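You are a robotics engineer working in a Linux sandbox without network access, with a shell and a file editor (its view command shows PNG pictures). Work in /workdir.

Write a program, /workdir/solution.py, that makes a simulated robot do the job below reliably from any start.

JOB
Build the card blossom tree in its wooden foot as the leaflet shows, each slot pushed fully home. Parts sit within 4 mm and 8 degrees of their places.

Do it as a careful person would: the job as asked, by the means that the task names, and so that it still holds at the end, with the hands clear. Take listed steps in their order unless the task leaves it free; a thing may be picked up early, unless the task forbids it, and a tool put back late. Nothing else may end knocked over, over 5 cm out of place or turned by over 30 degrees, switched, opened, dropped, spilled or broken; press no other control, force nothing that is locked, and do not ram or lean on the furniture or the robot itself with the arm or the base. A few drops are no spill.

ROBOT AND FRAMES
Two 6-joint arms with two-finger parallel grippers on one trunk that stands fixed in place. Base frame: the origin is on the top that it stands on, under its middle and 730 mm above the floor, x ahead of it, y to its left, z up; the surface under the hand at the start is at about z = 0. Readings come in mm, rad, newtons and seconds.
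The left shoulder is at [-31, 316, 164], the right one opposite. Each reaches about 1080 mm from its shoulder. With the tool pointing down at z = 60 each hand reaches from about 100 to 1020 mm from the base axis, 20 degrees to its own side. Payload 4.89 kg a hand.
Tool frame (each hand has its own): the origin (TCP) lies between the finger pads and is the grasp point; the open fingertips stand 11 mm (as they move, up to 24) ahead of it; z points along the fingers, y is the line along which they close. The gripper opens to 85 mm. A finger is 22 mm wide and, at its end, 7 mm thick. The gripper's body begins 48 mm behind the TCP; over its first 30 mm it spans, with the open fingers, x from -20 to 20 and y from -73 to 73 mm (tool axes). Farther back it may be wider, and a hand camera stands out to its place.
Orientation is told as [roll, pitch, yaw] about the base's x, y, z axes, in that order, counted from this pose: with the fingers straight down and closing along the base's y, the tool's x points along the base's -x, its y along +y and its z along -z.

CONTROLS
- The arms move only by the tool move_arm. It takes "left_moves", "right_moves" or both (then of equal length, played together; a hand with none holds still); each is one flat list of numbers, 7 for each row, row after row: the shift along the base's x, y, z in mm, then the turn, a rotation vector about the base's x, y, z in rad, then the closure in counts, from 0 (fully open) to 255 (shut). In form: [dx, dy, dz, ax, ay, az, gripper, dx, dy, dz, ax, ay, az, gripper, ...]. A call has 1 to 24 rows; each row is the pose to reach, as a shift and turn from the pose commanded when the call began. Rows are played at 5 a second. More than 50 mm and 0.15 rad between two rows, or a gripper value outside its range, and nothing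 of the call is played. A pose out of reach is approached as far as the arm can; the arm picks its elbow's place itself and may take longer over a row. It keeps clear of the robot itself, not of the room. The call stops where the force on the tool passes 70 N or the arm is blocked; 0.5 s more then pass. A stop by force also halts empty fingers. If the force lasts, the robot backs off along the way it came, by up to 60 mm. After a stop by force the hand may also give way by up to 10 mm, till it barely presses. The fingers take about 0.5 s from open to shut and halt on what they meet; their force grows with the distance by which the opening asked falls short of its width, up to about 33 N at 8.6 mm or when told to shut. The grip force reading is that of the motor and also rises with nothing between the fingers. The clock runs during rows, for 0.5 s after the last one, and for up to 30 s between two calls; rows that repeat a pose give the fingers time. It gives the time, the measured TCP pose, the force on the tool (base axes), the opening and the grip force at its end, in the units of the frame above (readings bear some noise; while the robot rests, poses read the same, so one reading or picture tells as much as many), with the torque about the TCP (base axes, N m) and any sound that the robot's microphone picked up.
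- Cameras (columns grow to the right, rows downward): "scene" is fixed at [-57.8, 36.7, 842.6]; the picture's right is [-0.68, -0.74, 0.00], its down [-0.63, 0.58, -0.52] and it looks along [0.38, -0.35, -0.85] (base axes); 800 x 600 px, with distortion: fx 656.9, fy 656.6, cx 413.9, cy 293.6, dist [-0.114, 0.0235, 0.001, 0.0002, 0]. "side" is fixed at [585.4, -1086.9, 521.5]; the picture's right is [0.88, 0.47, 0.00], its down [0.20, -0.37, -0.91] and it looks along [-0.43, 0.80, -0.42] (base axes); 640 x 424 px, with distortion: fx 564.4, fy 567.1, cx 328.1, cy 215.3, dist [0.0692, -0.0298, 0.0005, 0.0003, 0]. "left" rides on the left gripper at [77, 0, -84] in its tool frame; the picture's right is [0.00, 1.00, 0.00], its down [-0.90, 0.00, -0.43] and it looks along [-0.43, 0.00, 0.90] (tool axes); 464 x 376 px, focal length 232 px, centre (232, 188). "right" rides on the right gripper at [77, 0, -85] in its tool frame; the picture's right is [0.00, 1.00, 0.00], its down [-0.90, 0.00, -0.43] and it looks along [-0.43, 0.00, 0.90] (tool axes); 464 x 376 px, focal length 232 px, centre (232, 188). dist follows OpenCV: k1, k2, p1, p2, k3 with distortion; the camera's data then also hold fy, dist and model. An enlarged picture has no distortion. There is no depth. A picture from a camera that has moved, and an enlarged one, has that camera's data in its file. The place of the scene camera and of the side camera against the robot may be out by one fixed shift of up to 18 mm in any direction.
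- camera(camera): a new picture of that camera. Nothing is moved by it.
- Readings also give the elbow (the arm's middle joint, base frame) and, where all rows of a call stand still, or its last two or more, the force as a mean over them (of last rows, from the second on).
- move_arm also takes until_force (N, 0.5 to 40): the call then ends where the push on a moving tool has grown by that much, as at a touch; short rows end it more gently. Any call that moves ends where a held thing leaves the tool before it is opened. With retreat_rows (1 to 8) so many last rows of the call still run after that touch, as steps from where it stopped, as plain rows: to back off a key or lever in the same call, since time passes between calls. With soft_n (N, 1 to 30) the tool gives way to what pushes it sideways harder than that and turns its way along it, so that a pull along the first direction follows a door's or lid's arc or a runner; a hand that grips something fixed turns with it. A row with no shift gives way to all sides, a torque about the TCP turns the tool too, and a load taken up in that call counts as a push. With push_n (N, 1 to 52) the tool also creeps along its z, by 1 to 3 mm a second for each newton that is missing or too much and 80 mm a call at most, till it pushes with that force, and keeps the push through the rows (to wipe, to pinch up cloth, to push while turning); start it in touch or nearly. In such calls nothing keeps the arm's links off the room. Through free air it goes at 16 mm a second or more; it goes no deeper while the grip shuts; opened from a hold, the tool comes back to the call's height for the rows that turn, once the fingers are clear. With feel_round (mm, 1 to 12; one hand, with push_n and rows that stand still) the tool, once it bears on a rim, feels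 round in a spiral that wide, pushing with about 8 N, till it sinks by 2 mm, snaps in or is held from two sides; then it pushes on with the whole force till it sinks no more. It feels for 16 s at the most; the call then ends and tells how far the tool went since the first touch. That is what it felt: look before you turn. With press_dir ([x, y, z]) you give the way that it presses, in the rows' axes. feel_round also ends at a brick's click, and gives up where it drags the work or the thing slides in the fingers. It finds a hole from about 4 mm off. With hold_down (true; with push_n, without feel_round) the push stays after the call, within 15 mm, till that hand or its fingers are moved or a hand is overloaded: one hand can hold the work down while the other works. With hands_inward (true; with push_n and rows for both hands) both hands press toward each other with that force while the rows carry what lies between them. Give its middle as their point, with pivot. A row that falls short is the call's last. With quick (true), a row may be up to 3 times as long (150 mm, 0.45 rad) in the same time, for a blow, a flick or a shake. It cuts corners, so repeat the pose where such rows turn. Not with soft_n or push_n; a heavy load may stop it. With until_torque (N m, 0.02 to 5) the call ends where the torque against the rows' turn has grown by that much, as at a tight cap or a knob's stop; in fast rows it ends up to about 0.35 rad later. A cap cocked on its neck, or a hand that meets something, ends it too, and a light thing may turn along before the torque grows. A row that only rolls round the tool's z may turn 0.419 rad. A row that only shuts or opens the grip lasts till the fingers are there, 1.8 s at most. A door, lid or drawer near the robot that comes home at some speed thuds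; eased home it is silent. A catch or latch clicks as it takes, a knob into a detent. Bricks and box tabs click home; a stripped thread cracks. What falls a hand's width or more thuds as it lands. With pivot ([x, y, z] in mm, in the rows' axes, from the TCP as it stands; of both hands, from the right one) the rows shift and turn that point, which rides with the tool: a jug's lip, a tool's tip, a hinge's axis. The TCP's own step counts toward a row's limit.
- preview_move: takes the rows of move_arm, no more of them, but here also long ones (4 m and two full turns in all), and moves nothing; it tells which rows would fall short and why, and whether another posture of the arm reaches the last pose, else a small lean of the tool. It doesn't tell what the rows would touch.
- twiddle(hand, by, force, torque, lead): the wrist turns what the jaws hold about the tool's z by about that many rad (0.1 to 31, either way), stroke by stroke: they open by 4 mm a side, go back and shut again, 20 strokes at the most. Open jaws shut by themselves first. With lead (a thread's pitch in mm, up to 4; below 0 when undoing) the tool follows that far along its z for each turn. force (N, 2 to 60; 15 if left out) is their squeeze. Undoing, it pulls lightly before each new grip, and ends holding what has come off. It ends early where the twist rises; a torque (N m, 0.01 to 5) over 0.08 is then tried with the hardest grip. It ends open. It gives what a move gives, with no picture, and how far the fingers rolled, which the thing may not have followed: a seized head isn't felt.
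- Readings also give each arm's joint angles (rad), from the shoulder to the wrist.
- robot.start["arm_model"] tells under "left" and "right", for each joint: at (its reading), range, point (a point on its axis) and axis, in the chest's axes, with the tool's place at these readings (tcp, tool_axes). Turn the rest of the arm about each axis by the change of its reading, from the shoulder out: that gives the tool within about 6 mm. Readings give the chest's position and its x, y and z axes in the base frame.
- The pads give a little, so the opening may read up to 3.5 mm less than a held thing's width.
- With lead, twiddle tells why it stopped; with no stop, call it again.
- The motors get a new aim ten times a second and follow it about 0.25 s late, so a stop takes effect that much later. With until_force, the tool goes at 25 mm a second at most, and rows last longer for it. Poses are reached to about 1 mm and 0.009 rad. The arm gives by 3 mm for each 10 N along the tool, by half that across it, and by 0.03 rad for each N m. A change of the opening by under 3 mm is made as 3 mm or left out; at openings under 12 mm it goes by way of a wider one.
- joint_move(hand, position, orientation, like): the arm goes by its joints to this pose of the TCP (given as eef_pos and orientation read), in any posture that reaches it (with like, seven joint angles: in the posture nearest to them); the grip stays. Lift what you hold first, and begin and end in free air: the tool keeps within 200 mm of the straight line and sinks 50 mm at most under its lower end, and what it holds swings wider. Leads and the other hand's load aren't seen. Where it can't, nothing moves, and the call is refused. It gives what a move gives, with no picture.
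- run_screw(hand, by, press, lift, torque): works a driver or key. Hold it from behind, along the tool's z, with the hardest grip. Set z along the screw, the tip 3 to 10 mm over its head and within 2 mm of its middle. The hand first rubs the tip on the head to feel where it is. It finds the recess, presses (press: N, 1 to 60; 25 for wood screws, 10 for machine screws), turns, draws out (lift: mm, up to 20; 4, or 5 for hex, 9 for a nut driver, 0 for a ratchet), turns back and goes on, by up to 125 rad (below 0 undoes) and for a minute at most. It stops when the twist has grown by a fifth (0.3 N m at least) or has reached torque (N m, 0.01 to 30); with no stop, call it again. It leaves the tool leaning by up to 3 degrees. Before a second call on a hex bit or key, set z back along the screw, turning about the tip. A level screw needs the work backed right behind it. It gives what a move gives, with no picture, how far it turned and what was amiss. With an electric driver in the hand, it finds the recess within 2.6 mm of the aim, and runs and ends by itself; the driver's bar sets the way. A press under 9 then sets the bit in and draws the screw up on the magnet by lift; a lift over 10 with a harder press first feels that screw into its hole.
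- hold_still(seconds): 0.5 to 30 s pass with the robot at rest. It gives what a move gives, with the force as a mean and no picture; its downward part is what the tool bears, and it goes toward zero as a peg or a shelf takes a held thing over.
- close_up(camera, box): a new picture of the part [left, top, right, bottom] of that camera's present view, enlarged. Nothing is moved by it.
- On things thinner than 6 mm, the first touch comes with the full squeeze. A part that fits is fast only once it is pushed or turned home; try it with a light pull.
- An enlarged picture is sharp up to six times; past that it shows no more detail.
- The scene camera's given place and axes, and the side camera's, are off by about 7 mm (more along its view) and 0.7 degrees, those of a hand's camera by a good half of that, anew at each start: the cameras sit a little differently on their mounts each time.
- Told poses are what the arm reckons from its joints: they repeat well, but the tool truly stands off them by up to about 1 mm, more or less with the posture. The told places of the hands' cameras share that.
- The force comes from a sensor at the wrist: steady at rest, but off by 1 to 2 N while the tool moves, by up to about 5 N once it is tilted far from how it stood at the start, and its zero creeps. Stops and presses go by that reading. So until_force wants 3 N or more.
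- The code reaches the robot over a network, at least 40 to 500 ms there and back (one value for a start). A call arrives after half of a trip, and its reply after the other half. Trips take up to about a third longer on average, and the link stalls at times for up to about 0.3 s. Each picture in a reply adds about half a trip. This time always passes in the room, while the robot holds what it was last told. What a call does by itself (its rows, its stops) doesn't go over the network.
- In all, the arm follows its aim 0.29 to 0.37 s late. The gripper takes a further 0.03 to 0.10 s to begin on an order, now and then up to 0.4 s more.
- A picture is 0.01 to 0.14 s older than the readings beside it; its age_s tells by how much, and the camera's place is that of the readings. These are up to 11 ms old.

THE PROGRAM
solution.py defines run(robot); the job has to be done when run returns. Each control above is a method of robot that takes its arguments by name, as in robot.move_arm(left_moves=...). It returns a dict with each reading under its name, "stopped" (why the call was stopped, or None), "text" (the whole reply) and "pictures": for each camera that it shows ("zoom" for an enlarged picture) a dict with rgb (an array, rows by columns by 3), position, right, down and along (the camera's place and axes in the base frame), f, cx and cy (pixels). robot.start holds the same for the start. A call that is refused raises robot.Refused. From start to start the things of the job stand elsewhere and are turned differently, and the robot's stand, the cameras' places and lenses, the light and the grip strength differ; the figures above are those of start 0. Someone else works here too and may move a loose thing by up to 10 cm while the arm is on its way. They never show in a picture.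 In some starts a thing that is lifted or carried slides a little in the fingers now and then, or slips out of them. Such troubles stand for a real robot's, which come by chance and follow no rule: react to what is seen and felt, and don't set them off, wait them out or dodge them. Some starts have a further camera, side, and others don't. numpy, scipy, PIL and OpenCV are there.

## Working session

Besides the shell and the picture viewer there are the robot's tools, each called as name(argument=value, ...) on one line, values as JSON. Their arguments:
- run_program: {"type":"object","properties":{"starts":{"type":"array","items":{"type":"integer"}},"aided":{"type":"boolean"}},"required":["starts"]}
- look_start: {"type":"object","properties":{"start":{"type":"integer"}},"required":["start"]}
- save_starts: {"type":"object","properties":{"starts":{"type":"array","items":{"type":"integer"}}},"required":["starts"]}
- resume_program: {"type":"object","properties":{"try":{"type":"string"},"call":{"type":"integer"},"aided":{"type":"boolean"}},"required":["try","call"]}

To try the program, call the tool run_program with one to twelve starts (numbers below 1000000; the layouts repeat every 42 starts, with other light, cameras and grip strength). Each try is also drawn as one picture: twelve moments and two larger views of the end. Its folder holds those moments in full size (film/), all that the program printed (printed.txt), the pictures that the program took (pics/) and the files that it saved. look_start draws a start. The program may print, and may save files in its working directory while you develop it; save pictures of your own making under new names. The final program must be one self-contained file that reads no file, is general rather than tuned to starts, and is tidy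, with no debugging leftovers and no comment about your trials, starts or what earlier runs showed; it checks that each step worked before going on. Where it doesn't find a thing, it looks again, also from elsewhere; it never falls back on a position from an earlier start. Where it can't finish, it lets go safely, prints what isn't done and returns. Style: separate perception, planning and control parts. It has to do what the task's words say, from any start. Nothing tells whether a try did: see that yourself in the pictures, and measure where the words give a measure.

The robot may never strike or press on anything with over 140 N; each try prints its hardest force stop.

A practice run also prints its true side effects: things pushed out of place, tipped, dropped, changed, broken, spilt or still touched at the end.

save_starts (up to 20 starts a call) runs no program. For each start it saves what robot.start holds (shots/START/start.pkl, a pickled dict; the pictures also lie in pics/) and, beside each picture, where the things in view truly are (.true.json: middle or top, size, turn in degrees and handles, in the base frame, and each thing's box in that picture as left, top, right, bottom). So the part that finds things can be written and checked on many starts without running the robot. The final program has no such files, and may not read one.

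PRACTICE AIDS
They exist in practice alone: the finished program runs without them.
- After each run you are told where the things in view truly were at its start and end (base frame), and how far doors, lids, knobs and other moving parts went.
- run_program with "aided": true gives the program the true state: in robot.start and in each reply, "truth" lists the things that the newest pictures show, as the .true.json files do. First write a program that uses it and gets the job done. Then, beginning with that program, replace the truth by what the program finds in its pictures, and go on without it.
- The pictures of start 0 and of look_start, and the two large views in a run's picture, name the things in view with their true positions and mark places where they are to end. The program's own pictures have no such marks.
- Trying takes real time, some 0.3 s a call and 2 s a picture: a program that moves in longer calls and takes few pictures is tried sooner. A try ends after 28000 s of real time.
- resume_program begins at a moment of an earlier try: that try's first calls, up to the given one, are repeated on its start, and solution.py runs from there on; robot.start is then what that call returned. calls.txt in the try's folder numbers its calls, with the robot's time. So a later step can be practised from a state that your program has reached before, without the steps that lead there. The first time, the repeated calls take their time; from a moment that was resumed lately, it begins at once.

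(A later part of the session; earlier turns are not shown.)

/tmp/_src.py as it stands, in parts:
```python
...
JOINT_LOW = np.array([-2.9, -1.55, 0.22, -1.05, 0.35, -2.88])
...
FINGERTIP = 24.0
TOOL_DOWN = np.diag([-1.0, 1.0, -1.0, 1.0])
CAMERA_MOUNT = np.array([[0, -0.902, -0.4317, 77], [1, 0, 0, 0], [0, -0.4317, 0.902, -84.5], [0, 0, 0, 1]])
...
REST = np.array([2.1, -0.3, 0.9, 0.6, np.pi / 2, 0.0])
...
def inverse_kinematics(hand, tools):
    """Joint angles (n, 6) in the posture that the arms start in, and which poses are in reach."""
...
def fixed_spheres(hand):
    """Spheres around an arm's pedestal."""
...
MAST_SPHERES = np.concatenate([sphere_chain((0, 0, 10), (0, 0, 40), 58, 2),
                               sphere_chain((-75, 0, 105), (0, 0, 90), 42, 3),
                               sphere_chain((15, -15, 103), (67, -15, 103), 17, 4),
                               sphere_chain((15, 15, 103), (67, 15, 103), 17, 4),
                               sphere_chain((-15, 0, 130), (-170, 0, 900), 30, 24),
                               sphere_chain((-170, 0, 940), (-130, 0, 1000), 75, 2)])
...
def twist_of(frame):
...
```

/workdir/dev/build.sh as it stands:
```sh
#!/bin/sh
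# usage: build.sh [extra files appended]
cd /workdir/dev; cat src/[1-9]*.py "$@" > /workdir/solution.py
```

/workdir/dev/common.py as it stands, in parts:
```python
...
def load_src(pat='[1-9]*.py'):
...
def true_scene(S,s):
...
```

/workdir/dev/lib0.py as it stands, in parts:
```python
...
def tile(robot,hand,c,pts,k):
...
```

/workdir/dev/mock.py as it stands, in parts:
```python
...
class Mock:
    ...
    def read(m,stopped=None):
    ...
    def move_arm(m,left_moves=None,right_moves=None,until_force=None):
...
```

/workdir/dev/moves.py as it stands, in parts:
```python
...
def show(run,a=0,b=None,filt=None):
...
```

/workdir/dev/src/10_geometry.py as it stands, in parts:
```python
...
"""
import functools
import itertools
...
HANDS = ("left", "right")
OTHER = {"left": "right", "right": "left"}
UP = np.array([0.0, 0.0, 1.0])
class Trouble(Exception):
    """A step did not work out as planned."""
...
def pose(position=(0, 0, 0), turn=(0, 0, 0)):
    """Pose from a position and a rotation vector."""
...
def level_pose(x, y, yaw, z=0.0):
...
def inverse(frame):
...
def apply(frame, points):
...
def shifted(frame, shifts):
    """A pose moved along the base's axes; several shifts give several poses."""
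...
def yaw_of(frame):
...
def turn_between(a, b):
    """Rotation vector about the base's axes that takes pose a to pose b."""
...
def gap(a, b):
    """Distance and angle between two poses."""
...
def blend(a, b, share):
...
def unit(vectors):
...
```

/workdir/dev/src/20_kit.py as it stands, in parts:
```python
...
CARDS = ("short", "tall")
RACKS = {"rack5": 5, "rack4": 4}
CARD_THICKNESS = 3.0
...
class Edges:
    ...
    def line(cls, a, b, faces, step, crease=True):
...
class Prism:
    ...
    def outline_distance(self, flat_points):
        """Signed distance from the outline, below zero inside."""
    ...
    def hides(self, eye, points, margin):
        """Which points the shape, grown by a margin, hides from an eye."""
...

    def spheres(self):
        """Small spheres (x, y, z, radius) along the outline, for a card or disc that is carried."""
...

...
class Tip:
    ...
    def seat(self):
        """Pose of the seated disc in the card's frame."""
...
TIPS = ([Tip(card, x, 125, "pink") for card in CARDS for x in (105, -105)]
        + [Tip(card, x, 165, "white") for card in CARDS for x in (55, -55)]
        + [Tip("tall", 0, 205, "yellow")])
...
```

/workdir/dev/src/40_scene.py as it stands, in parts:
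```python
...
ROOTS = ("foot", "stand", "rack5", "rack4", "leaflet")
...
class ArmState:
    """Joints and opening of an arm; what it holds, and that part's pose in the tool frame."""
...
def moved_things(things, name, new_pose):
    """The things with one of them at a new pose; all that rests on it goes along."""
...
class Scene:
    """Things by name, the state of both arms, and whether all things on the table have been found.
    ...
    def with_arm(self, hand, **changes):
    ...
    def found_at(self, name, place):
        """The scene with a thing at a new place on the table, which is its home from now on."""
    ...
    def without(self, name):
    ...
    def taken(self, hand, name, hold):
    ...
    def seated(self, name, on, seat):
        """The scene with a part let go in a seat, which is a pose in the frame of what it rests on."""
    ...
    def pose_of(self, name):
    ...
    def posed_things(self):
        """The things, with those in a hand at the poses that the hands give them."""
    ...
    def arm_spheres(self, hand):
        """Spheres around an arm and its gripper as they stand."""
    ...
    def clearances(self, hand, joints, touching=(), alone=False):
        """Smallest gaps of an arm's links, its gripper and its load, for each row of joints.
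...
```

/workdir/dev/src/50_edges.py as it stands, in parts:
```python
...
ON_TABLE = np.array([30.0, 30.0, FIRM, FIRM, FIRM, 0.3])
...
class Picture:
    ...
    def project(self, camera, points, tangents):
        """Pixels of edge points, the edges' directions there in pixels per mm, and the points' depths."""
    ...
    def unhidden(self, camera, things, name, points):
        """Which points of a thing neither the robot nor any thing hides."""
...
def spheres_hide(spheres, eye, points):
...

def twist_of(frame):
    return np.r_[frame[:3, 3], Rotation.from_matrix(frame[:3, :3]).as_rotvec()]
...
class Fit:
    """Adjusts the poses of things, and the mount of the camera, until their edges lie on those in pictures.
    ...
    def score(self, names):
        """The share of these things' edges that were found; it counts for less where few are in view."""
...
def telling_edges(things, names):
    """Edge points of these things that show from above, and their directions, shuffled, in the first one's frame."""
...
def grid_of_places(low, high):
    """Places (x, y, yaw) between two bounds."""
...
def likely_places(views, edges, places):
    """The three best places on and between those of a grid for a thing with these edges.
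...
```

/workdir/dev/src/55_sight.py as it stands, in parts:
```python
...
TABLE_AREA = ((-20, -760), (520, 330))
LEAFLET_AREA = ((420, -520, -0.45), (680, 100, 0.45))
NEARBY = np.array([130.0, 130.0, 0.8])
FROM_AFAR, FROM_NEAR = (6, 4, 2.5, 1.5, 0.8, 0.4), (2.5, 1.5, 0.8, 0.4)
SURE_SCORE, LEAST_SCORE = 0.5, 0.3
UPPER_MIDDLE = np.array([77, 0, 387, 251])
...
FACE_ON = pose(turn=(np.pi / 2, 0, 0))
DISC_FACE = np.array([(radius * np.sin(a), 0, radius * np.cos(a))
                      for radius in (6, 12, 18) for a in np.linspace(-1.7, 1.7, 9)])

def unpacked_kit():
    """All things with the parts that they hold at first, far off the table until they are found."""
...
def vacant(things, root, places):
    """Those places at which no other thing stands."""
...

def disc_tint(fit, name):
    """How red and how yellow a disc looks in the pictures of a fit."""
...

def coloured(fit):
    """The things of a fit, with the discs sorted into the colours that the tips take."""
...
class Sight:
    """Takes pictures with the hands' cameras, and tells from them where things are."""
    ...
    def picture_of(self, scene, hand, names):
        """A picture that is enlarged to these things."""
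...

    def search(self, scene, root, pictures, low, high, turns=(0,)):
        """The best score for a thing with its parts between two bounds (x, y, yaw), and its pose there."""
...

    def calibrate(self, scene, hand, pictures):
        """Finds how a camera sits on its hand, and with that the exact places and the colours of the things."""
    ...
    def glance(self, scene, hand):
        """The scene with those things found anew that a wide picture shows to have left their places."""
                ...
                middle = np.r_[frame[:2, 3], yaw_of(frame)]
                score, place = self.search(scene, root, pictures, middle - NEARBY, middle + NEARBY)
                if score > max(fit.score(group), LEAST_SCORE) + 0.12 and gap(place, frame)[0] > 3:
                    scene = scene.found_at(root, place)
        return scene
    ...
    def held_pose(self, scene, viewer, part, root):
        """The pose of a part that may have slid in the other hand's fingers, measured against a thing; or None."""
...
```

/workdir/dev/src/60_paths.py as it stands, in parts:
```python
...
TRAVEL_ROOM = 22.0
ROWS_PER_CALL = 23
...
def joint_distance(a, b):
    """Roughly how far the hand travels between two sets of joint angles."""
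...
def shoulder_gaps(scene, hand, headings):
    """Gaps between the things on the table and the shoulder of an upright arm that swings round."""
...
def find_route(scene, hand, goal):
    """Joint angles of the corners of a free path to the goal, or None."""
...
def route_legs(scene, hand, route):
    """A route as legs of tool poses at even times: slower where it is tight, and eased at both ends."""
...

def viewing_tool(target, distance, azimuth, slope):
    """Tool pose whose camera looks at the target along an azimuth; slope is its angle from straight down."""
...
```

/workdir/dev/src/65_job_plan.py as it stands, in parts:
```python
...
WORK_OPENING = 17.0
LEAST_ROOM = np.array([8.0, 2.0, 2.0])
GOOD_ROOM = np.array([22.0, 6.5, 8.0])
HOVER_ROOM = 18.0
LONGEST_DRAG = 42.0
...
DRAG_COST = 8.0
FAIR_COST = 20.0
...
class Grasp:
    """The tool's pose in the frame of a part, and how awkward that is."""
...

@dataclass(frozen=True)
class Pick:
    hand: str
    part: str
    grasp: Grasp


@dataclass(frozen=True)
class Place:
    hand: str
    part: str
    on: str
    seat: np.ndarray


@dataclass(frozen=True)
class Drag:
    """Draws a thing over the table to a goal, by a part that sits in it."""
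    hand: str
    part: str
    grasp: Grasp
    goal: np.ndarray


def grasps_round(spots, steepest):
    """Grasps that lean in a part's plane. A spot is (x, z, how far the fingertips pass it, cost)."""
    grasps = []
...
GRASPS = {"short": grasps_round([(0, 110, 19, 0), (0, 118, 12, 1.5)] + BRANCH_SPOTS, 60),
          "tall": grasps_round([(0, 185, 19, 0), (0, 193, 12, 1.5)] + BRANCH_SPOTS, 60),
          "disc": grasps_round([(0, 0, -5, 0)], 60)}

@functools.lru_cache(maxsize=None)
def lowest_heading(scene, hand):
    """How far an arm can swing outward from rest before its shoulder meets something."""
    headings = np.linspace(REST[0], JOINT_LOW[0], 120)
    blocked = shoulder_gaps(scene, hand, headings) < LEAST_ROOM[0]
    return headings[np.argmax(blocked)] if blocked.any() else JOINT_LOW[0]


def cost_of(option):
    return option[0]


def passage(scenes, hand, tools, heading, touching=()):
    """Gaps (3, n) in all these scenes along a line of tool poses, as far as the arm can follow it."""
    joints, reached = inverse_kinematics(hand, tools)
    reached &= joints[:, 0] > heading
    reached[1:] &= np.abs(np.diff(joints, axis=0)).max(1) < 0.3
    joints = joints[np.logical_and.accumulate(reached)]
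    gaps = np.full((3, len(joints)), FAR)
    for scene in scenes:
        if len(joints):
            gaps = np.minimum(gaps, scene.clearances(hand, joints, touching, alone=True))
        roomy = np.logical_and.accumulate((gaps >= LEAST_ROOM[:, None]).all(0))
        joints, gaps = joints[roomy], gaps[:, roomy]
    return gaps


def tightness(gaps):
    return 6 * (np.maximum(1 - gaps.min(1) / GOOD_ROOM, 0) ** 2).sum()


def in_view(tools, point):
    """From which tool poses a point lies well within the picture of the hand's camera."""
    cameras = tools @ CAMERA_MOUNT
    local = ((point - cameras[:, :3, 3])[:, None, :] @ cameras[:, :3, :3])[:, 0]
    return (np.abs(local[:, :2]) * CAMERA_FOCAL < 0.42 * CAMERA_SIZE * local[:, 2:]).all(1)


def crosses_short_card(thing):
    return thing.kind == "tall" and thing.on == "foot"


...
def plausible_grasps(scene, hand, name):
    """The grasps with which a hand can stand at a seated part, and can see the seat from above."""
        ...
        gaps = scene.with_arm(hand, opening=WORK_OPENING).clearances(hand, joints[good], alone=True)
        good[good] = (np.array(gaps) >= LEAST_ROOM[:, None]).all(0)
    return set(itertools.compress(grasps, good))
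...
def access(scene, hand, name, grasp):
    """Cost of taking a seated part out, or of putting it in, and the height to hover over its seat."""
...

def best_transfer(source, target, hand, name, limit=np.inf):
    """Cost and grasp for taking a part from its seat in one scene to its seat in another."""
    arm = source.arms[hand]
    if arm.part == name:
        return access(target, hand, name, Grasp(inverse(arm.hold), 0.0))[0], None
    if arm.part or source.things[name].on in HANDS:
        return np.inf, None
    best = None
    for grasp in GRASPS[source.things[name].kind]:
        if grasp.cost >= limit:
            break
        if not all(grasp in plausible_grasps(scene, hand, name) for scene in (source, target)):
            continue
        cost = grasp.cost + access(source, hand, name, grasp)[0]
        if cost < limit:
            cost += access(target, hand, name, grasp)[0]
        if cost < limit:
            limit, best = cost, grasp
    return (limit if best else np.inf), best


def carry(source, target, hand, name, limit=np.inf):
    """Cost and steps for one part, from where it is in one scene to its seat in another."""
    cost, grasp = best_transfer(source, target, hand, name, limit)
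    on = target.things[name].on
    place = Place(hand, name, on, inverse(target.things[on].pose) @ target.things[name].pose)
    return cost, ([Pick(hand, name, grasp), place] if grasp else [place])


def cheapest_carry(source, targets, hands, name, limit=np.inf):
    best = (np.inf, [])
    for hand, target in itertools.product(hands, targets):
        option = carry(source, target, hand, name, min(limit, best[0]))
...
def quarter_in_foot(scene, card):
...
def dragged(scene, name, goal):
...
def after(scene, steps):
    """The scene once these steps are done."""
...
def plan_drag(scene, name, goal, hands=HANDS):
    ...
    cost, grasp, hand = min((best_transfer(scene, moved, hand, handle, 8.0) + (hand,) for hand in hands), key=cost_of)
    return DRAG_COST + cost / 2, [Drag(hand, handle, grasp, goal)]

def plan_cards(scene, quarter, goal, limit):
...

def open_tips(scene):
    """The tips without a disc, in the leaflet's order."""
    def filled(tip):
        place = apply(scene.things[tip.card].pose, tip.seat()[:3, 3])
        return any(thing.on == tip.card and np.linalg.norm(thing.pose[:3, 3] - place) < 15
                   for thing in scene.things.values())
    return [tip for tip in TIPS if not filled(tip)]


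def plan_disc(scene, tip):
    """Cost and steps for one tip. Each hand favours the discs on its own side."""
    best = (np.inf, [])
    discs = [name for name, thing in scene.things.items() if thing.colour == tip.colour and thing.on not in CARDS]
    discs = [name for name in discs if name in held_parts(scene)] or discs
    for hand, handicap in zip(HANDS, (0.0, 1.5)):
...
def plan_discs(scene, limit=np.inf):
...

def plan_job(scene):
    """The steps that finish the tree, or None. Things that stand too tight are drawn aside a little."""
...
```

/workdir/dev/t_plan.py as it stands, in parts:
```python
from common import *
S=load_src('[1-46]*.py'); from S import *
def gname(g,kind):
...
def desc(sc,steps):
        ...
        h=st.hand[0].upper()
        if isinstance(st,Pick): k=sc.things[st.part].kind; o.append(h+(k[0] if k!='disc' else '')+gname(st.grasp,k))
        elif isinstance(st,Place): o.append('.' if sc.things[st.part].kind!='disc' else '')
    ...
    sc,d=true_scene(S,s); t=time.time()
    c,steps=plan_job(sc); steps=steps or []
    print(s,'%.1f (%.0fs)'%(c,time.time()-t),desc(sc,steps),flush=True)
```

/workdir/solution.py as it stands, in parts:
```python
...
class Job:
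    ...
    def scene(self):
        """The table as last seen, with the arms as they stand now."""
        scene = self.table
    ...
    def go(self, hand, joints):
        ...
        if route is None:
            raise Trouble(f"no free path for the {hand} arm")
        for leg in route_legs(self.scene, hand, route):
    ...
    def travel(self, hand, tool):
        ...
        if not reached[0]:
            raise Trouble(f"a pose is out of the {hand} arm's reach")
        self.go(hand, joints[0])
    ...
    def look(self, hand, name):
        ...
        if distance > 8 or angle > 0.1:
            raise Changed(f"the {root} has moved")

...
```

```bash
cd /workdir/dev; export OMP_NUM_THREADS=1 OPENBLAS_NUM_THREADS=1; python - <<'E'
s=open('src/20_kit.py').read()
s=s.replace('''    def spheres(self):''','''    def face(self):
        """Points of the middle plane that lie well within the outline."""
        flat = np.stack(np.meshgrid(*map(np.arange, self.outline.min(0), self.outline.max(0), (6, 6))), axis=-1)
        return np.insert(flat[self.outline_distance(flat) < -4], 1, 0, axis=1)

    def spheres(self):''')
open('src/20_kit.py','w').write(s)

s=open('src/55_sight.py').read()
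a=s.index('DISC_FACE'); b=s.index('def unpacked_kit'); s=s[:a]+'\n\n'+s[b:]
a=s.index('def disc_tint'); b=s.index('def coloured')
s=s[:a]+'''def tint(fit, name):
    """How red and how yellow a card or disc looks in the pictures of a fit."""
    thing, samples = fit.things[name], [np.zeros((1, 3))]
    for index, picture in enumerate(fit.pictures):
        camera = fit.camera(index)
        facing = unit(apply(inverse(thing.pose), camera[:3, 3]))[1]
        points = apply(thing.pose, thing.shape.face() + (0, np.sign(facing) * CARD_THICKNESS / 2, 0))
        points = points[picture.unhidden(camera, fit.things, name, points) & (abs(facing) > 0.2)]
        columns, rows = np.round(picture.project(camera, points, points)[0]).astype(int).T
        samples.append(picture.colours[rows, columns])
    return np.median(np.concatenate(samples), axis=0)[1:]


'''+s[b:]
s=s.replace('disc_tint(','tint(')
a=s.index('    def search('); b=s.index('    def calibrate')
s=s[:a]+'''    def search(self, scene, root, pictures, low, high):
        """The best fit of a thing and its parts between two bounds (x, y, yaw)."""
        things, group = scene.posed_things(), scene.group(root)
        views = [(picture, picture.told @ self.mounts[picture.hand]) for picture in pictures]
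        places = likely_places(views, telling_edges(things, group), vacant(things, root, grid_of_places(low, high)))
        fits = [self.fit(moved_things(things, root, level_pose(*place)), group, pictures, FROM_AFAR[:-1])
                for place in places]
        return max(fits, key=lambda fit: fit.score(group))

    def find_anywhere(self, scene, root, pictures):
        """The scene with a thing found anywhere on the table, or None."""
        period = np.pi / 2 if root == "foot" else np.pi
        first_yaw = yaw_of(scene.things[root].pose) - period / 2
        bounds = LEAFLET_AREA if root == "leaflet" else np.c_[TABLE_AREA, (first_yaw, first_yaw + period)]
        fit, group = self.search(scene, root, pictures, *bounds), scene.group(root)
        if fit.score(group) < FOUND_SCORE:
            return None
        green_is_short = root == "stand" and not scene.known and tint(fit, "tall")[0] > tint(fit, "short")[0]
        return scene.found_at(root, fit.things[root].pose @ level_pose(0, 0, np.pi * green_is_short))

'''+s[b:]
s=s.replace('''                score, place = self.search(scene, root, pictures, middle - NEARBY, middle + NEARBY)
                if score > max(fit.score(group), LEAST_SCORE) + 0.12 and gap(place, frame)[0] > 3:
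                    scene = scene.found_at(root, place)''','''                other = self.search(scene, root, pictures, middle - NEARBY, middle + NEARBY)
                if other.score(group) > max(fit.score(group) + 0.1, FOUND_SCORE):
                    scene = scene.found_at(root, other.things[root].pose)''')
s=s.replace("SURE_SCORE, LEAST_SCORE = 0.5, 0.3","SURE_SCORE, FOUND_SCORE, LEAST_SCORE = 0.5, 0.42, 0.3")
open('src/55_sight.py','w').write(s)

s=open('src/60_paths.py').read()
a=s.index('def viewing_tool')
s=s[:a]+'''def lowest_heading(scene, hand):
    """How far an arm can swing outward from rest before its shoulder meets something."""
    if not scene.known:
        return scene.arms[hand].joints[0]
    headings = np.linspace(REST[0], JOINT_LOW[0], 120)
    blocked = shoulder_gaps(scene, hand, headings) < scene.least_room[0]
    return headings[np.argmax(blocked)] if blocked.any() else JOINT_LOW[0]


def roomy_poses(scene, hand, tools):
    """Those of these tool poses at which a hand can stand with room around it."""
    joints, good = inverse_kinematics(hand, tools)
    good &= joints[:, 0] > lowest_heading(scene, hand)
    if good.any():
        links, *others = scene.clearances(hand, joints[good])
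        good[good] = (links > scene.least_room[0] + 2) & (np.min(others, axis=0) > TRAVEL_ROOM)
    return np.reshape(tools, (-1, 4, 4))[good]


# ======================================================================================
# Planning: where to look from
# ======================================================================================

CLEAR_OF_FINGERS = 0.3
SURVEY_ROUNDS = [
    [((290, 40, 0), 520, -0.3, 0.1), ((300, -230, 0), 540, -0.9, 0.25), ((280, -480, 0), 630, -1.8, 0.58),
     ((250, -220, 0), 560, -2.6, 0.3)],
    [((250, 120, 0), 500, 1.6, 0.3), ((480, -220, 0), 560, -0.6, 0.45), ((250, -520, 0), 640, -1.5, 0.62),
     ((150, -150, 0), 520, 3.0, 0.4)]]


def viewing_tool(target, distance, azimuth, slope):
    """Tool pose whose camera sees the target, clear of the fingers, along an azimuth and a slope from straight down."""
    camera = level_pose(target[0], target[1], azimuth, target[2]) @ pose(turn=(0, -slope, 0))
    camera = camera @ np.array([[0, 1, 0, 0], [1, 0, 0, 0], [0, 0, -1, distance], [0, 0, 0, 1]])
    return camera @ pose(turn=(-CLEAR_OF_FINGERS, 0, 0)) @ inverse(CAMERA_MOUNT)


def views_around(scene, hand, target, distances, slope):
    """Tool poses that see the target from up to six sides, at the first of the distances that leaves room."""
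    views = []
    for side, azimuth in enumerate(np.radians(np.arange(-150, 151, 60))):
        choices = [viewing_tool(target, distance, azimuth + aside, slope)
                   for aside in (0, 0.35, -0.35) for distance in distances[side % len(distances)]]
        views += list(roomy_poses(scene, hand, choices)[:1])
    return sorted(views, key=lambda tool: inverse_kinematics(hand, tool)[0][0, 5])


def views_of_load(scene, viewer):
    """Tool poses from which a hand's camera sees the face of the part in the other hand, the best first."""
    part = scene.arms[OTHER[viewer]].part
    frame, shape = scene.pose_of(part), scene.things[part].shape
    centre, outline = apply(frame, shape.centre), apply(frame, shape.spheres()[:, :3])
    robot = np.concatenate([scene.arm_spheres(OTHER[viewer]), MAST_SPHERES] + [fixed_spheres(hand) for hand in HANDS])

    def merit(tool):
        eye = (tool @ CAMERA_MOUNT)[:3, 3]
        hidden = spheres_hide(robot, eye, outline)
        for thing in (thing for thing in scene.things.values() if thing.on not in HANDS):
            hidden |= thing.shape.hides(apply(inverse(thing.pose), eye), apply(inverse(thing.pose), outline), 1.0)
        return abs(unit(eye - centre) @ frame[:3, 1]) * (1 - hidden.mean()) - np.linalg.norm(eye - centre) / 5000

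    choices = [viewing_tool(centre, *view) for view in
               itertools.product((260, 370, 500), np.arange(18) * np.pi / 9, (0.7, 0.9, 1.1))]
    rated = sorted(((merit(tool), tool) for tool in roomy_poses(scene, viewer, choices)), key=lambda pair: -pair[0])
    return [tool for value, tool in rated if value > 0.15]
'''
s=s.replace("def lowest_heading","@functools.lru_cache(maxsize=None)\ndef lowest_heading")
open('src/60_paths.py','w').write(s)

s=open('src/65_job_plan.py').read()
a=s.index('@functools.lru_cache(maxsize=None)\ndef lowest_heading'); b=s.index('def cost_of'); s=s[:a]+s[b:]
s=s.replace("LEAST_ROOM = np.array([8.0, 2.0, 2.0])\n","")
s=s.replace("(gaps >= LEAST_ROOM[:, None]).all(0)","(gaps.T >= scene.least_room).all(1)").replace("(np.array(gaps) >= LEAST_ROOM[:, None]).all(0)","(np.transpose(gaps) >= scene.least_room).all(1)")
a=s.index('@dataclass(frozen=True)\nclass Pick'); b=s.index('def grasps_round')
s=s[:a]+'''@dataclass(frozen=True)
class Pick:
    """Takes a part out of its seat; rise is the height over the seat at which the hand hovers."""
    hand: str
    part: str
    grasp: Grasp
    rise: float


@dataclass(frozen=True)
class Place:
    """Puts the part in a hand into a seat, which is a pose in the frame of what it is to rest on."""
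    hand: str
    part: str
    on: str
    seat: np.ndarray
    rise: float


@dataclass(frozen=True)
class Drag(Pick):
    """Draws a thing over the table to a goal, by a part that sits in it."""
    goal: np.ndarray


'''+s[b:]
a=s.index('def best_transfer'); b=s.index('def cheapest_carry')
s=s[:a]+'''def best_transfer(source, target, hand, name, limit=np.inf):
    """Cost and grasp for taking a part from its seat in one scene to its seat in another."""
    best = None
    if source.arms[hand].part or source.things[name].on in HANDS:
        return np.inf, None
    for grasp in GRASPS[source.things[name].kind]:
        if grasp.cost >= limit:
            break
        if not all(grasp in plausible_grasps(scene, hand, name) for scene in (source, target)):
            continue
        cost = grasp.cost + access(source, hand, name, grasp)[0]
        if cost < limit:
            cost += access(target, hand, name, grasp)[0]
        if cost < limit:
            limit, best = cost, grasp
    return (limit if best else np.inf), best


def carry(source, target, hand, name, limit=np.inf):
    """Cost and steps for one part, from where it is in one scene to its seat in another."""
    if source.arms[hand].part == name:
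        cost, grasp, steps = None, Grasp(inverse(source.arms[hand].hold), 0.0), []
    else:
        cost, grasp = best_transfer(source, target, hand, name, limit)
        if grasp is None:
            return np.inf, []
        steps = [Pick(hand, name, grasp, access(source, hand, name, grasp)[1])]
    placing, rise = access(target, hand, name, grasp)
    return (cost if steps else placing), steps + [Place(hand, name, target.things[name].on, target.things[name].seat, rise)]


'''+s[b:]
s=s.replace("    return DRAG_COST + cost / 2, [Drag(hand, handle, grasp, goal)]","    if grasp is None:\n        return np.inf, []\n    return DRAG_COST + cost / 2, [Drag(hand, handle, grasp, access(scene, hand, handle, grasp)[1], goal)]")
s=s.replace('''def open_tips(scene):
    """The tips without a disc, in the leaflet's order."""
    def filled(tip):
        place = apply(scene.things[tip.card].pose, tip.seat()[:3, 3])
        return any(thing.on == tip.card and np.linalg.norm(thing.pose[:3, 3] - place) < 15
                   for thing in scene.things.values())
    return [tip for tip in TIPS if not filled(tip)]
''','''def open_tips(scene):
    """The tips without a disc, in the leaflet's order."""
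    return [tip for tip in TIPS
            if not any(thing.on == tip.card and gap(thing.seat, tip.seat())[0] < 1 for thing in scene.things.values())]
''')
s=s.replace('''    """Cost and steps for one tip. Each hand favours the discs on its own side."""
    best = (np.inf, [])
    discs = [name for name, thing in scene.things.items() if thing.colour == tip.colour and thing.on not in CARDS]
''','''    """Cost and steps for one tip, if a disc is left for it. Each hand favours the discs on its own side."""
    discs = [name for name, thing in scene.things.items() if thing.colour == tip.colour and thing.on not in CARDS]
    best = (np.inf if discs else 0.0, [])
''')
a=s.index('def plan_job')
s=s[:a]+'''def plan_trunk(scene):
    """The steps that put the cards in, with the foot where its tips can be reached; or None."""
    quarters = [quarter_in_foot(scene, "short")] if scene.things["short"].on == "foot" else [0, 1]
    best_cost, best_steps, trees = 1000.0, None, []

    def foot_goals():
        yield None
        for number, goal in enumerate(roomy_foot_goals(scene, quarters[0]) if best_cost > FAIR_COST else ()):
            if best_cost > FAIR_COST + 2 * (number + 1):
                yield goal

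    for goal in foot_goals():
        for quarter in quarters:
            disc_cost = plan_discs(with_cards_in(dragged(scene, "foot", goal), quarter), best_cost)[0]
            if disc_cost < best_cost:
                trees.append((disc_cost, quarter, goal))
                cost, steps = plan_cards(scene, quarter, goal, best_cost - disc_cost)
                if disc_cost + cost < best_cost:
                    best_cost, best_steps = disc_cost + cost, steps
    if best_cost < FAIR_COST + 2 * DRAG_COST:
        return best_steps
    for stand_goal in free_goals(scene, "stand", [LONGEST_DRAG], np.arange(8) * np.pi / 4):
        drag_cost, drag = plan_drag(scene, "stand", stand_goal)
        for disc_cost, quarter, goal in sorted(trees, key=cost_of)[:6]:
            spent = drag_cost + disc_cost
            if spent < best_cost:
                cost, steps = plan_cards(after(scene, drag), quarter, goal, best_cost - spent)
                if spent + cost < best_cost:
                    best_cost, best_steps = spent + cost, drag + steps
    return best_steps


def plan_job(scene):
    """The steps that finish the tree, or None. Things that stand too tight are drawn aside a little."""
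    for cached in (access, plausible_grasps, lowest_heading):
        cached.cache_clear()
    steps = []
    for rack in RACKS:
        steps += free_rack(after(scene, steps), rack)
    trunk = plan_trunk(after(scene, steps))
    if trunk is None:
        return None
    cost, discs = plan_discs(after(scene, steps + trunk))
    return steps + trunk + discs if np.isfinite(cost) else None


def plan_put_back(scene, hand, origin):
    """The step that returns the part in a hand to the seat that it came from, or None."""
    name = scene.arms[hand].part
    seats = [origin.seat @ level_pose(0, 0, turn) for turn in (0, np.pi)]
    _, steps = cheapest_carry(scene, [scene.seated(name, origin.on, seat) for seat in seats], [hand], name)
    return steps[0] if steps else None


def lookout(scene, hand, hover):
    """The highest pose straight over a hovering hand's that leaves it as much room."""
    tools = shifted(hover, np.outer(np.arange(0, 121, 20), UP))
    gaps = passage([scene], hand, tools, lowest_heading(scene, hand))
    enough = (gaps >= np.minimum(gaps[:, :1], HOVER_ROOM) - 1).all(0)
    return tools[np.flatnonzero(enough).max(initial=0)]
'''
open('src/65_job_plan.py','w').write(s)
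s=open('t_plan.py').read()
s=s.replace("c,steps=plan_job(sc); steps=steps or []","c=0; steps=plan_job(sc) or []").replace("if isinstance(st,Pick):","if type(st) is Pick:")
open('t_plan.py','w').write(s)
E
cat > src/70_control.py <<'E'


# ======================================================================================
# Control: arms and grippers
# ======================================================================================

FULL_OPENING = 85.0
LEAST_HELD_WIDTH = 1.0


class Slipped(Trouble):
    """The part is no longer between the fingers."""


class Arms:
    """Moves the arms and grippers, and keeps the latest readings."""

    def __init__(self, robot):
        self.robot = robot
        self.reading = robot.start
        self.closure = dict.fromkeys(HANDS, 0)
        self.holding = dict.fromkeys(HANDS, False)

    def tool(self, hand):
        turn = Rotation.from_euler("xyz", self.reading[f"{hand}_orientation"]).as_rotvec()
        return pose(self.reading[f"{hand}_eef_pos"], turn) @ TOOL_DOWN

    def joints(self, hand):
        return inverse_kinematics(hand, self.tool(hand))[0][0]

    def width(self, hand):
        return self.reading[f"{hand}_width"]

    def check_grips(self):
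        for hand in HANDS:
            if self.holding[hand] and self.width(hand) < LEAST_HELD_WIDTH:
                self.holding[hand] = False
                raise Slipped(f"the part slipped out of the {hand} hand")

    def pause(self):
        """Lets the arms come to rest."""
        self.reading = self.robot.hold_still(seconds=0.5)
        self.check_grips()

    def play(self, hand, rows, until_force=None):
        """Plays rows of a shift and a turn in one call. Tells whether it ended early at a touch."""
        aim = self.tool(hand)[:3, 3] + rows[-1][:3]
        moves = np.c_[rows, np.full(len(rows), self.closure[hand])].ravel().tolist()
        guard = {"until_force": until_force} if until_force else {}
        try:
            self.reading = self.robot.move_arm(**{f"{hand}_moves": moves}, **guard)
        except self.robot.Refused as refusal:
            raise Trouble(f"a move was refused: {refusal}") from refusal
        self.check_grips()
        stopped = self.reading["stopped"]
        if stopped and guard and "as much as was asked" in stopped:
            return True
        if stopped:
            raise Trouble(f"the {hand} arm was stopped: {stopped}")
        if np.linalg.norm(self.tool(hand)[:3, 3] - aim) > 20:
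            raise Trouble(f"the {hand} arm fell short of its aim")
        return False

    def follow(self, hand, tools, until_force=None):
        """Moves the tool through these poses in one call."""
        origin = self.tool(hand)
        rows = [np.r_[tool[:3, 3] - origin[:3, 3], turn_between(origin, tool)] for tool in tools]
        return self.play(hand, rows, until_force)

    def slide(self, hand, target, stride, until_force=None):
        """Moves the tool to a pose in a straight line."""
        origin = self.tool(hand)
        distance, angle = gap(origin, target)
        count = int(max(distance, 200 * angle) / stride) + 1
        tools = [blend(origin, target, (row + 1) / count) for row in range(count)]
        return any(self.follow(hand, tools[first:first + ROWS_PER_CALL], until_force)
                   for first in range(0, count, ROWS_PER_CALL))

    def shift(self, hand, way, stride, until_force=None):
        """Shifts the tool and leaves its aim alone in all other respects, so that an exact alignment is kept."""
        count = int(np.linalg.norm(way) / stride) + 1
        calls = np.array_split(np.tile(np.r_[way, 0, 0, 0] / count, (count, 1)), (count - 1) // ROWS_PER_CALL + 1)
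        return any(self.play(hand, np.cumsum(steps, axis=0), until_force) for steps in calls)

    def go_to_height(self, hand, height, stride, until_force=None):
        return self.shift(hand, (height - self.tool(hand)[2, 3]) * UP, stride, until_force)

    def align(self, hand, target, point):
        """Brings the tool to a pose close by, and a point of its frame as exactly over its place as the motors allow."""
        self.slide(hand, target, 5.0)
        for _ in range(4):
            self.pause()
            error = (apply(target, point) - apply(self.tool(hand), point)) * (1, 1, 0)
            if np.linalg.norm(error) < 0.6:
                break
            self.shift(hand, error, 5.0)
        distance, angle = gap(self.tool(hand), target)
        if distance > 4 or angle > 0.025:
            raise Trouble(f"the {hand} arm cannot line its hand up")

    def open(self, hand, opening):
        self.holding[hand] = False
        closure = round(255 * (1 - opening / FULL_OPENING))
        if closure != self.closure[hand]:
            self.closure[hand] = closure
            self.play(hand, np.zeros((2, 6)))

    def grip(self, hand):
        """Shuts the fingers. Tells whether they hold something as thick as a card."""
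        self.open(hand, 0.0)
        self.pause()
        self.holding[hand] = LEAST_HELD_WIDTH < self.width(hand) < CARD_THICKNESS + 1.5
        return self.holding[hand]
E
cat > src/80_job.py <<'E'


# ======================================================================================
# Control: the job
# ======================================================================================

MOST_SETBACKS = 25
MOST_MISSES = 4
TIGHT_ROOM = (4.0, 0.5, 0.5)
TOUCH = 4.0
OVERTRAVEL = 4.0
ENGAGED = 7.0
SLOW_ZONE = 28.0
SIDESTEPS = (0.0, 0.0, 1.2, -1.2)
PLACE_TOLERANCE, TURN_TOLERANCE = 4.0, np.radians(8)
INSPECTED = np.array([1.0, 1.0, 4.0, 0.04, 0.04, 0.02])


class Changed(Trouble):
    """Things are no longer as the plan has them."""


class Vanished(Trouble):
    """A thing is nowhere near its place."""


class Job:
    """Carries out the plan step by step, and plans anew whenever a step turns out otherwise."""

    def __init__(self, robot):
        self.arms = Arms(robot)
        self.sight = Sight(robot)
        self.table = Scene(unpacked_kit(), {hand: ArmState(self.arms.joints(hand)) for hand in HANDS}, known=False)
        self.planned = self.table
        self.origins = {}
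        self.misses = collections.Counter()

    @property
    def scene(self):
        """The table as last seen, with the arms as they stand now."""
        scene = self.table
        for hand in HANDS:
            scene = scene.with_arm(hand, joints=self.arms.joints(hand), opening=max(self.arms.width(hand), 3.0))
        return scene

    # Getting about

    def go(self, hand, joints):
        route = find_route(self.scene, hand, joints)
        if route is None:
            raise Trouble(f"no free path for the {hand} arm")
        for leg in route_legs(self.scene, hand, route):
            self.arms.follow(hand, leg)

    def go_to(self, hand, tool):
        joints, reached = inverse_kinematics(hand, tool)
        if not reached[0]:
            raise Trouble(f"a pose is out of the {hand} arm's reach")
        self.go(hand, joints[0])

    def rest(self, hand):
        joints = self.arms.joints(hand)
        goal = np.r_[REST[:5], np.clip(joints[5], -1.5, 1.5)]
        if joint_distance(joints, goal) > 60:
            self.go(hand, goal)

    def visit(self, hand, tools):
        """Brings a hand to rest at each of these poses to which there is a free path."""
        for tool in tools:
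            if find_route(self.scene, hand, inverse_kinematics(hand, tool)[0][0]) is not None:
                self.go_to(hand, tool)
                self.arms.pause()
                yield tool

    # Looking

    def survey(self):
        """Finds all things from high above, from further places if one does not show. Returns the pictures."""
        self.rest("right")
        wide, close, missing = [], [], ["rack5", "rack4", "stand", "foot", "leaflet"]
        for views in SURVEY_ROUNDS:
            for _ in self.visit("left", roomy_poses(self.scene, "left", [viewing_tool(*view) for view in views])):
                wide.append(self.sight.picture(self.scene, "left"))
                close.append(self.sight.picture(self.scene, "left", UPPER_MIDDLE))
            for root in list(missing):
                found = self.sight.find_anywhere(self.scene, root, wide) if wide else None
                if found:
                    self.table = found
                    missing.remove(root)
            if not missing:
                break
        if missing:
            raise Trouble(f"not found: {', '.join(missing)}")
        self.table = replace(self.table, known=True)
        return wide + close

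    def calibrate(self, hand, pictures):
        self.rest(OTHER[hand])
        things = self.table.things
        middle = 0.65 * things["foot"].pose[:3, 3] + 0.35 * things["rack5"].pose[:3, 3] + 30 * UP
        views = views_around(self.scene, hand, middle, ((240, 300, 380, 450), (380, 450, 300)), 0.3)
        pictures = pictures + [self.sight.picture(self.scene, hand) for _ in self.visit(hand, views)]
        if len(pictures) < 2:
            raise Trouble(f"no room to calibrate the {hand} camera")
        self.table = self.sight.calibrate(self.scene, hand, pictures)

    def check_plan(self):
        for root in ROOTS:
            distance, angle = gap(self.table.things[root].pose, self.planned.things[root].pose)
            if distance > 5 or angle > 0.05:
                raise Changed(f"the {root} has moved")

    def look(self, hand, name):
        """Finds a thing, and all that stands with it, exactly."""
        root = self.table.root(name)
        self.arms.pause()
        fit = self.sight.look(self.scene, hand, root)
        if fit.score(self.table.group(root)) < SURE_SCORE:
            self.table = self.sight.glance(self.scene, hand)
            fit = self.sight.look(self.scene, hand, root)
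        if fit.score(self.table.group(root)) < LEAST_SCORE:
            raise Vanished(f"the {root} is not where it was")
        self.table = replace(self.table, things=fit.things)
        return fit

    def approach(self, hand, name, aim, rise, point):
        """Lines a hand up over a pose near a thing; aim gives that pose from the table as last seen."""
        self.rest(OTHER[hand])
        self.go_to(hand, lookout(self.scene, hand, shifted(aim(), rise * UP)))
        self.arms.pause()
        self.table = self.sight.glance(self.scene, hand)
        self.check_plan()
        if self.arms.go_to_height(hand, aim()[2, 3] + rise, 12.0, 2 * TOUCH):
            raise Vanished(f"the {hand} hand met something")
        self.look(hand, name)
        self.check_plan()
        self.arms.align(hand, shifted(aim(), rise * UP), point)

    def measure_hold(self, hand, root):
        """Finds with the other hand's camera how the part sits in the fingers."""
        viewer, part = OTHER[hand], self.table.arms[hand].part
        for _ in self.visit(viewer, views_of_load(self.scene, viewer)[:6]):
            found = self.sight.held_pose(self.scene, viewer, part, root)
            if found is not None:
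                self.table = self.table.with_arm(hand, hold=inverse(self.arms.tool(hand)) @ found)
                return

    def inspect(self):
        """The parts of the tree that do not show in their seats."""
        self.rest("right")
        group = self.table.group("foot")
        views = views_around(self.scene, "left", self.table.things["foot"].pose[:3, 3] + 120 * UP, [(300, 400, 520)], 0.8)
        pictures = [self.sight.picture_of(self.scene, "left", group) for _ in self.visit("left", views[:4])]
        if not pictures:
            raise Trouble("no room to inspect the tree")
        play = {name: ON_TABLE if name == "foot" else INSPECTED for name in group}
        fit = Fit(self.scene.posed_things(), play, pictures, self.sight.mounts["left"]).run(FROM_AFAR[1:])
        return [name for name in group if not in_its_seat(fit, name)]

    # Steps

    def take_hold(self, step):
        """Shuts the fingers on a seated part."""
        def aim():
            return self.table.things[step.part].pose @ step.grasp.tool

        self.arms.open(step.hand, WORK_OPENING)
        self.approach(step.hand, step.part, aim, step.rise, (0, 0, FINGERTIP))
        met_something = self.arms.go_to_height(step.hand, aim()[2, 3], 4.0, TOUCH + 1)
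        if met_something or not self.arms.grip(step.hand):
            self.arms.open(step.hand, WORK_OPENING)
            self.arms.go_to_height(step.hand, aim()[2, 3] + step.rise, 10.0)
            self.misses[step.part] += 1
            if self.misses[step.part] >= MOST_MISSES:
                self.table = self.table.without(step.part)
            raise Trouble(f"the fingers missed {step.part}")

    def pick(self, step):
        self.take_hold(step)
        self.origins[step.part] = self.table.things[step.part]
        hold = inverse(self.arms.tool(step.hand)) @ self.table.things[step.part].pose
        self.table = self.table.taken(step.hand, step.part, between_fingers(hold))
        self.arms.shift(step.hand, step.rise * UP, 7.0)

    def place(self, step):
        hand, hold = step.hand, self.table.arms[step.hand].hold

        def aim():
            sidestep = pose((0, SIDESTEPS[self.misses[step.part] % len(SIDESTEPS)], 0))
            return self.table.things[step.on].pose @ step.seat @ sidestep @ inverse(hold)

        lowest_point = (0, 0, self.table.things[step.part].shape.outline[:, 1].min())
        self.approach(hand, step.on, aim, step.rise, apply(hold, lowest_point))
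        home = aim()[2, 3]
        if not self.arms.go_to_height(hand, home + SLOW_ZONE, 3.0, TOUCH):
            self.arms.go_to_height(hand, home - OVERTRAVEL, 1.45, TOUCH)
        if self.arms.tool(hand)[2, 3] > home + ENGAGED:
            self.arms.go_to_height(hand, home + step.rise, 7.0)
            self.misses[step.part] += 1
            self.look(hand, step.on)
            self.measure_hold(hand, self.table.root(step.on))
            raise Changed(f"{step.part} did not go into its slot")
        self.arms.open(hand, WORK_OPENING)
        self.table = self.table.seated(step.part, step.on, step.seat)
        self.arms.go_to_height(hand, home + step.rise, 9.0)
        if self.look(hand, step.part).support[step.part] < LEAST_SCORE and step.part in self.inspect():
            self.table = self.table.without(step.part)
            raise Changed(f"{step.part} did not stay in its slot")

    def drag(self, step):
        hand, root = step.hand, self.table.root(step.part)
        self.take_hold(step)
        self.arms.shift(hand, 2 * UP, 2.0)
        change = step.goal @ inverse(self.table.things[root].pose)
        before = self.arms.tool(hand)
        try:
            self.arms.slide(hand, change @ before, 3.0, 3 * TOUCH)
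        finally:
            moved = self.arms.tool(hand) @ inverse(before) @ self.table.things[root].pose
            self.table = self.table.moved(root, level_pose(*moved[:2, 3], yaw_of(moved)))
        self.arms.open(hand, WORK_OPENING)
        self.arms.shift(hand, step.rise * UP, 9.0)
        self.look(hand, root)

    def perform(self, step):
        {Pick: self.pick, Place: self.place, Drag: self.drag}[type(step)](step)
        self.planned = after(self.planned, [step])

    # The whole

    def next_steps(self):
        """Steps that finish the tree; failing that, one that puts a part back so that it can be taken anew."""
        self.planned = self.scene
        hopeless = [hand for hand in HANDS if self.misses[self.table.arms[hand].part] >= MOST_MISSES]
        for scene in () if hopeless else (self.planned, replace(self.planned, least_room=TIGHT_ROOM)):
            steps = plan_job(scene)
            if steps is not None:
                return steps, True
        for hand in hopeless or [hand for hand in HANDS if self.table.arms[hand].part]:
            part = self.table.arms[hand].part
            self.misses[part] = 0
            step = plan_put_back(replace(self.planned, least_room=TIGHT_ROOM), hand, self.origins[part])
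            if step:
                return [step], False
        return [], True

    def recover(self, trouble):
        """Brings the hands clear and the picture of the table up to date."""
        for hand in HANDS:
            part = self.table.arms[hand].part
            if part is None:
                self.arms.open(hand, WORK_OPENING if self.arms.holding[hand] else self.arms.width(hand))
            elif not self.arms.holding[hand]:
                self.table = self.table.seated(part, self.origins[part].on, self.origins[part].seat)
            if not isinstance(trouble, Changed):
                self.arms.go_to_height(hand, lookout(self.scene, hand, self.arms.tool(hand))[2, 3], 10.0)
        if isinstance(trouble, Vanished):
            self.survey()

    def build(self):
        for hand in HANDS:
            self.arms.shift(hand, 150 * UP, 30.0)
            self.arms.open(hand, WORK_OPENING)
        self.calibrate("left", self.survey())
        self.calibrate("right", [])
        trouble = None
        for _ in range(MOST_SETBACKS):
            try:
                if trouble:
                    self.recover(trouble)
                trouble = None
                steps, final = self.next_steps()
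                for step in steps:
                    self.perform(step)
                if final:
                    return
            except Trouble as setback:
                print(f"Setback: {setback}.")
                trouble = setback


def in_its_seat(fit, name):
    thing = fit.things[name]
    distance, angle = gap(thing.pose, fit.things[thing.on].pose @ thing.seat) if thing.on else (0, 0)
    return fit.support[name] > LEAST_SCORE and distance < PLACE_TOLERANCE and angle < TURN_TOLERANCE


def between_fingers(hold):
    """A part's pose in the tool frame, once the fingers have pressed it flat between them."""
    normal = np.sign(hold[1, 1]) * np.array([0.0, 1.0, 0.0])
    result = pose(turn=np.cross(hold[:3, 1], normal)) @ hold
    result[:3, 3] = hold[:3, 3] * (1, 0, 1)
    return result


def run(robot):
    job = Job(robot)
    job.build()
    print("faults", job.inspect(), "open", len(open_tips(job.table)))
    for hand in HANDS:
        job.rest(hand)
E
sed -i 's/^import functools/import collections\nimport functools/' src/10_geometry.py
cat > t_views.py <<'E'
from common import *
S=load_src('[1-46]*.py'); from S import *
import S as M
exec(open('src/50_edges.py').read().split('def twist_of')[0].split('\n\n\n')[-2],M.__dict__)
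for s in map(int,sys.argv[1:]):
    sc,d=true_scene(S,s)
    for h in HANDS: sc=sc.with_arm(h,joints=REST,opening=17.)
    u=replace(sc,known=False).with_arm('left',joints=np.r_[-2.8,REST[1:]])
    o=[[len(roomy_poses(u,'left',viewing_tool(*v))) for v in r] for r in SURVEY_ROUNDS]
    T=sc.things; mid=0.65*T['foot'].pose[:3,3]+0.35*T['rack5'].pose[:3,3]+30*UP
    o.append([len(views_around(sc,h,mid,((240,300,380,450),(380,450,300)),0.3)) for h in HANDS])
    steps=plan_job(sc); n=[]; cur=sc
    for st in steps:
        if type(st) is Pick: g=st.grasp; cur=cur.taken(st.hand,st.part,inverse(g.tool))
        if isinstance(st,Place):
            hold=cur.arms[st.hand].hold; tool=shifted(cur.things[st.on].pose@st.seat@inverse(hold),st.rise*UP)
            at=cur.with_arm(st.hand,joints=inverse_kinematics(st.hand,tool)[0][0]); V=views_of_load(at,OTHER[st.hand])
            n.append(f"{st.hand[0]}{len(V)}/{lookout(at,st.hand,tool)[2,3]-tool[2,3]:.0f}")
        cur=after(cur,[st])
    o.append(len(views_around(cur,'left',cur.things['foot'].pose[:3,3]+120*UP,[(300,400,520)],0.8)))
    print(s,*o,*n,flush=True)
E
(python t_views.py 0 2 4 31 40 8 > /tmp/a.txt 2>&1 &); python t_views.py 1 3 6 11 14 20 27 28; sleep 20; cat /tmp/a.txt
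```

```text
1 [1, 1, 1, 1] [1, 1, 1, 1] [6, 6] 3 l13/120 r36/120 r31/120 l12/120 l5/120 l12/120 l4/40 l7/120 l3/120 l5/120 l2/100
3 [1, 1, 1, 1] [1, 1, 1, 1] [6, 6] 4 l11/120 r32/120 l13/120 l1/120 l9/120 l5/80 l5/100 l3/120 l9/120 l7/120 l5/120
6 [1, 1, 1, 1] [1, 1, 1, 1] [6, 6] 3 r23/120 r16/120 l1/120 l10/120 l10/0 l8/120 l2/100 l4/20 l6/20 l6/120 l4/20
11 [1, 1, 1, 1] [1, 1, 1, 1] [6, 6] 5 l31/120 r40/120 l16/120 l34/120 l17/120 l20/120 l22/120 l33/120 l16/120 l24/120 l26/120
14 [1, 1, 1, 1] [1, 1, 1, 1] [6, 6] 4 l13/120 l14/120 l17/120 l7/120 l7/120 l10/120 l10/120 l7/120 l3/120 l3/120 l1/120
20 [1, 1, 1, 1] [1, 1, 1, 1] [3, 6] 3 r10/120 r23/120 l20/120 r21/120 r19/120 l10/120 l14/60 r22/120 r18/120 l6/40 l9/20
27 [1, 1, 1, 1] [1, 1, 1, 1] [6, 6] 3 l24/120 r35/120 l5/120 l22/120 l13/120 l16/120 l7/120 l19/120 l17/120 l20/120 l15/120
28 [1, 1, 1, 1] [1, 1, 1, 1] [6, 6] 4 l19/120 l8/120 l10/120 l8/120 l10/120 l18/120 l16/120 l7/120 l11/120 l18/120 l9/120
0 [1, 1, 1, 1] [1, 1, 1, 1] [6, 6] 3 r32/120 r27/120 l13/120 l6/0 l16/120 l8/120 l6/120 l8/60 l5/120 l4/120 l3/120
2 [1, 1, 1, 1] [1, 1, 1, 1] [6, 6] 4 l2/120 r19/120 l3/60 l19/120 l2/120 l13/40 l4/120 l14/120 l4/120 l6/120 l2/120
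4 [1, 1, 1, 1] [1, 1, 1, 1] [6, 6] 5 l5/120 r19/120 l5/120 l21/120 l14/120 l4/120 l6/120 l14/120 l6/120 l1/120 l3/120
31 [1, 1, 1, 1] [1, 1, 1, 1] [6, 6] 3 r2/120 l5/120 l1/120 l12/0 l5/120 l14/120 l2/120 l5/60 l7/120 l11/120 l6/120
```

```bash
cd /workdir/dev; cat > x_log.py <<'E'


# ---------------- development logging ----------------
import pickle, time, sys, traceback
LOG=[]; MOVES=[]; SUM=[]; JOB=[]
def callers(n=6):
    f=sys._getframe(2); names=[]
    while f and len(names)<n:
        if not f.f_code.co_name.startswith(('<','x_')): names.append(f.f_code.co_name)
        f=f.f_back
    return names
def dump_scene(scene):
    return dict(things={n:(t.kind,t.pose,t.on,t.colour,t.seat) for n,t in scene.things.items()},arms={h:(a.joints,a.opening,a.part,a.hold) for h,a in scene.arms.items()})
class Spy:
    def __init__(s,robot): s.r=robot; s.start=robot.start; s.Refused=robot.Refused; s.last=robot.start; s.n=0
    def __getattr__(s,k):
        def x_call(**kw):
            s.n+=1; s.last=r=getattr(s.r,k)(**kw)
            if k in('move_arm','hold_still'):
                MOVES.append(dict(n=s.n,kind=k,kw={a:(np.round(b[-7:],2).tolist(),len(b)//7) if a.endswith('moves') else b for a,b in kw.items()},by=callers(),
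                    r={a:b for a,b in r.items() if a not in('pictures','text')},text=[l for l in r.get('text','').split('\n') if not l.startswith(('left','right','chest','clock'))]))
            return r
        return x_call
_picture=Sight.picture
def x_picture(self,scene,hand,box=None):
    p=_picture(self,scene,hand,box)
    LOG.append(dict(n=self.robot.n,hand=hand,by=callers(),truth=self.robot.last.get('truth'),mount=self.mounts[hand],**dump_scene(scene))); return p
Sight.picture=x_picture
_look=Sight.look
def x_look(self,scene,hand,root):
    f=_look(self,scene,hand,root); LOG[-1].update(root=root,score=f.score(scene.group(root)),support=f.support,shown=f.shown,fit={n:f.things[n].pose for n in f.play}); return f
Sight.look=x_look
_held=Sight.held_pose
def x_held(self,scene,viewer,part,root):
    p=_held(self,scene,viewer,part,root); print('  held',part,None if p is None else (twist_of(inverse(scene.pose_of(part))@p)*[1,1,1,57,57,57]).round(1)); return p
Sight.held_pose=x_held
_open=Arms.open
def x_open(self,hand,opening):
    f=sys._getframe(1)
    if f.f_code.co_name=='place': SUM.append(f"{hand[0]}{self.tool(hand)[2,3]-f.f_locals['home']:.1f}/{self.reading[hand+'_contact_force'][2]:.0f}")
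    return _open(self,hand,opening)
Arms.open=x_open
_perform=Job.perform
def x_perform(self,step):
    try: _perform(self,step)
    except Trouble: print(f"  at call {self.arms.robot.n} {type(step).__name__} {step.hand} {step.part}"); raise
    if isinstance(step,Drag): SUM.append('drag:'+self.table.root(step.part))
    if isinstance(step,Place): SUM[-1]+=f"/{LOG[-1].get('support',{}).get(step.part,9):.1f}"
Job.perform=x_perform
_init=Job.__init__
def x_init(self,robot): _init(self,robot); JOB.append(self)
Job.__init__=x_init
_run=run
def run(robot):
    t=time.time(); spy=Spy(robot)
    try: _run(spy)
    except Exception: print(traceback.format_exc()[-900:])
    finally:
        pickle.dump(LOG,open('log.pkl','wb')); pickle.dump(MOVES,open('moves.pkl','wb'))
        print(*SUM); print('min score',round(min([e['score'] for e in LOG if 'score' in e] or [0]),2),'calls',spy.n,'real',round(time.time()-t),'clock',JOB[0].arms.reading['clock'])
E
./build.sh x_log.py; python -c "import ast;ast.parse(open('/workdir/solution.py').read())"; python -m pyflakes /workdir/solution.py 2>&1 | head
```

```text
python3.13: No module named pyflakes
```

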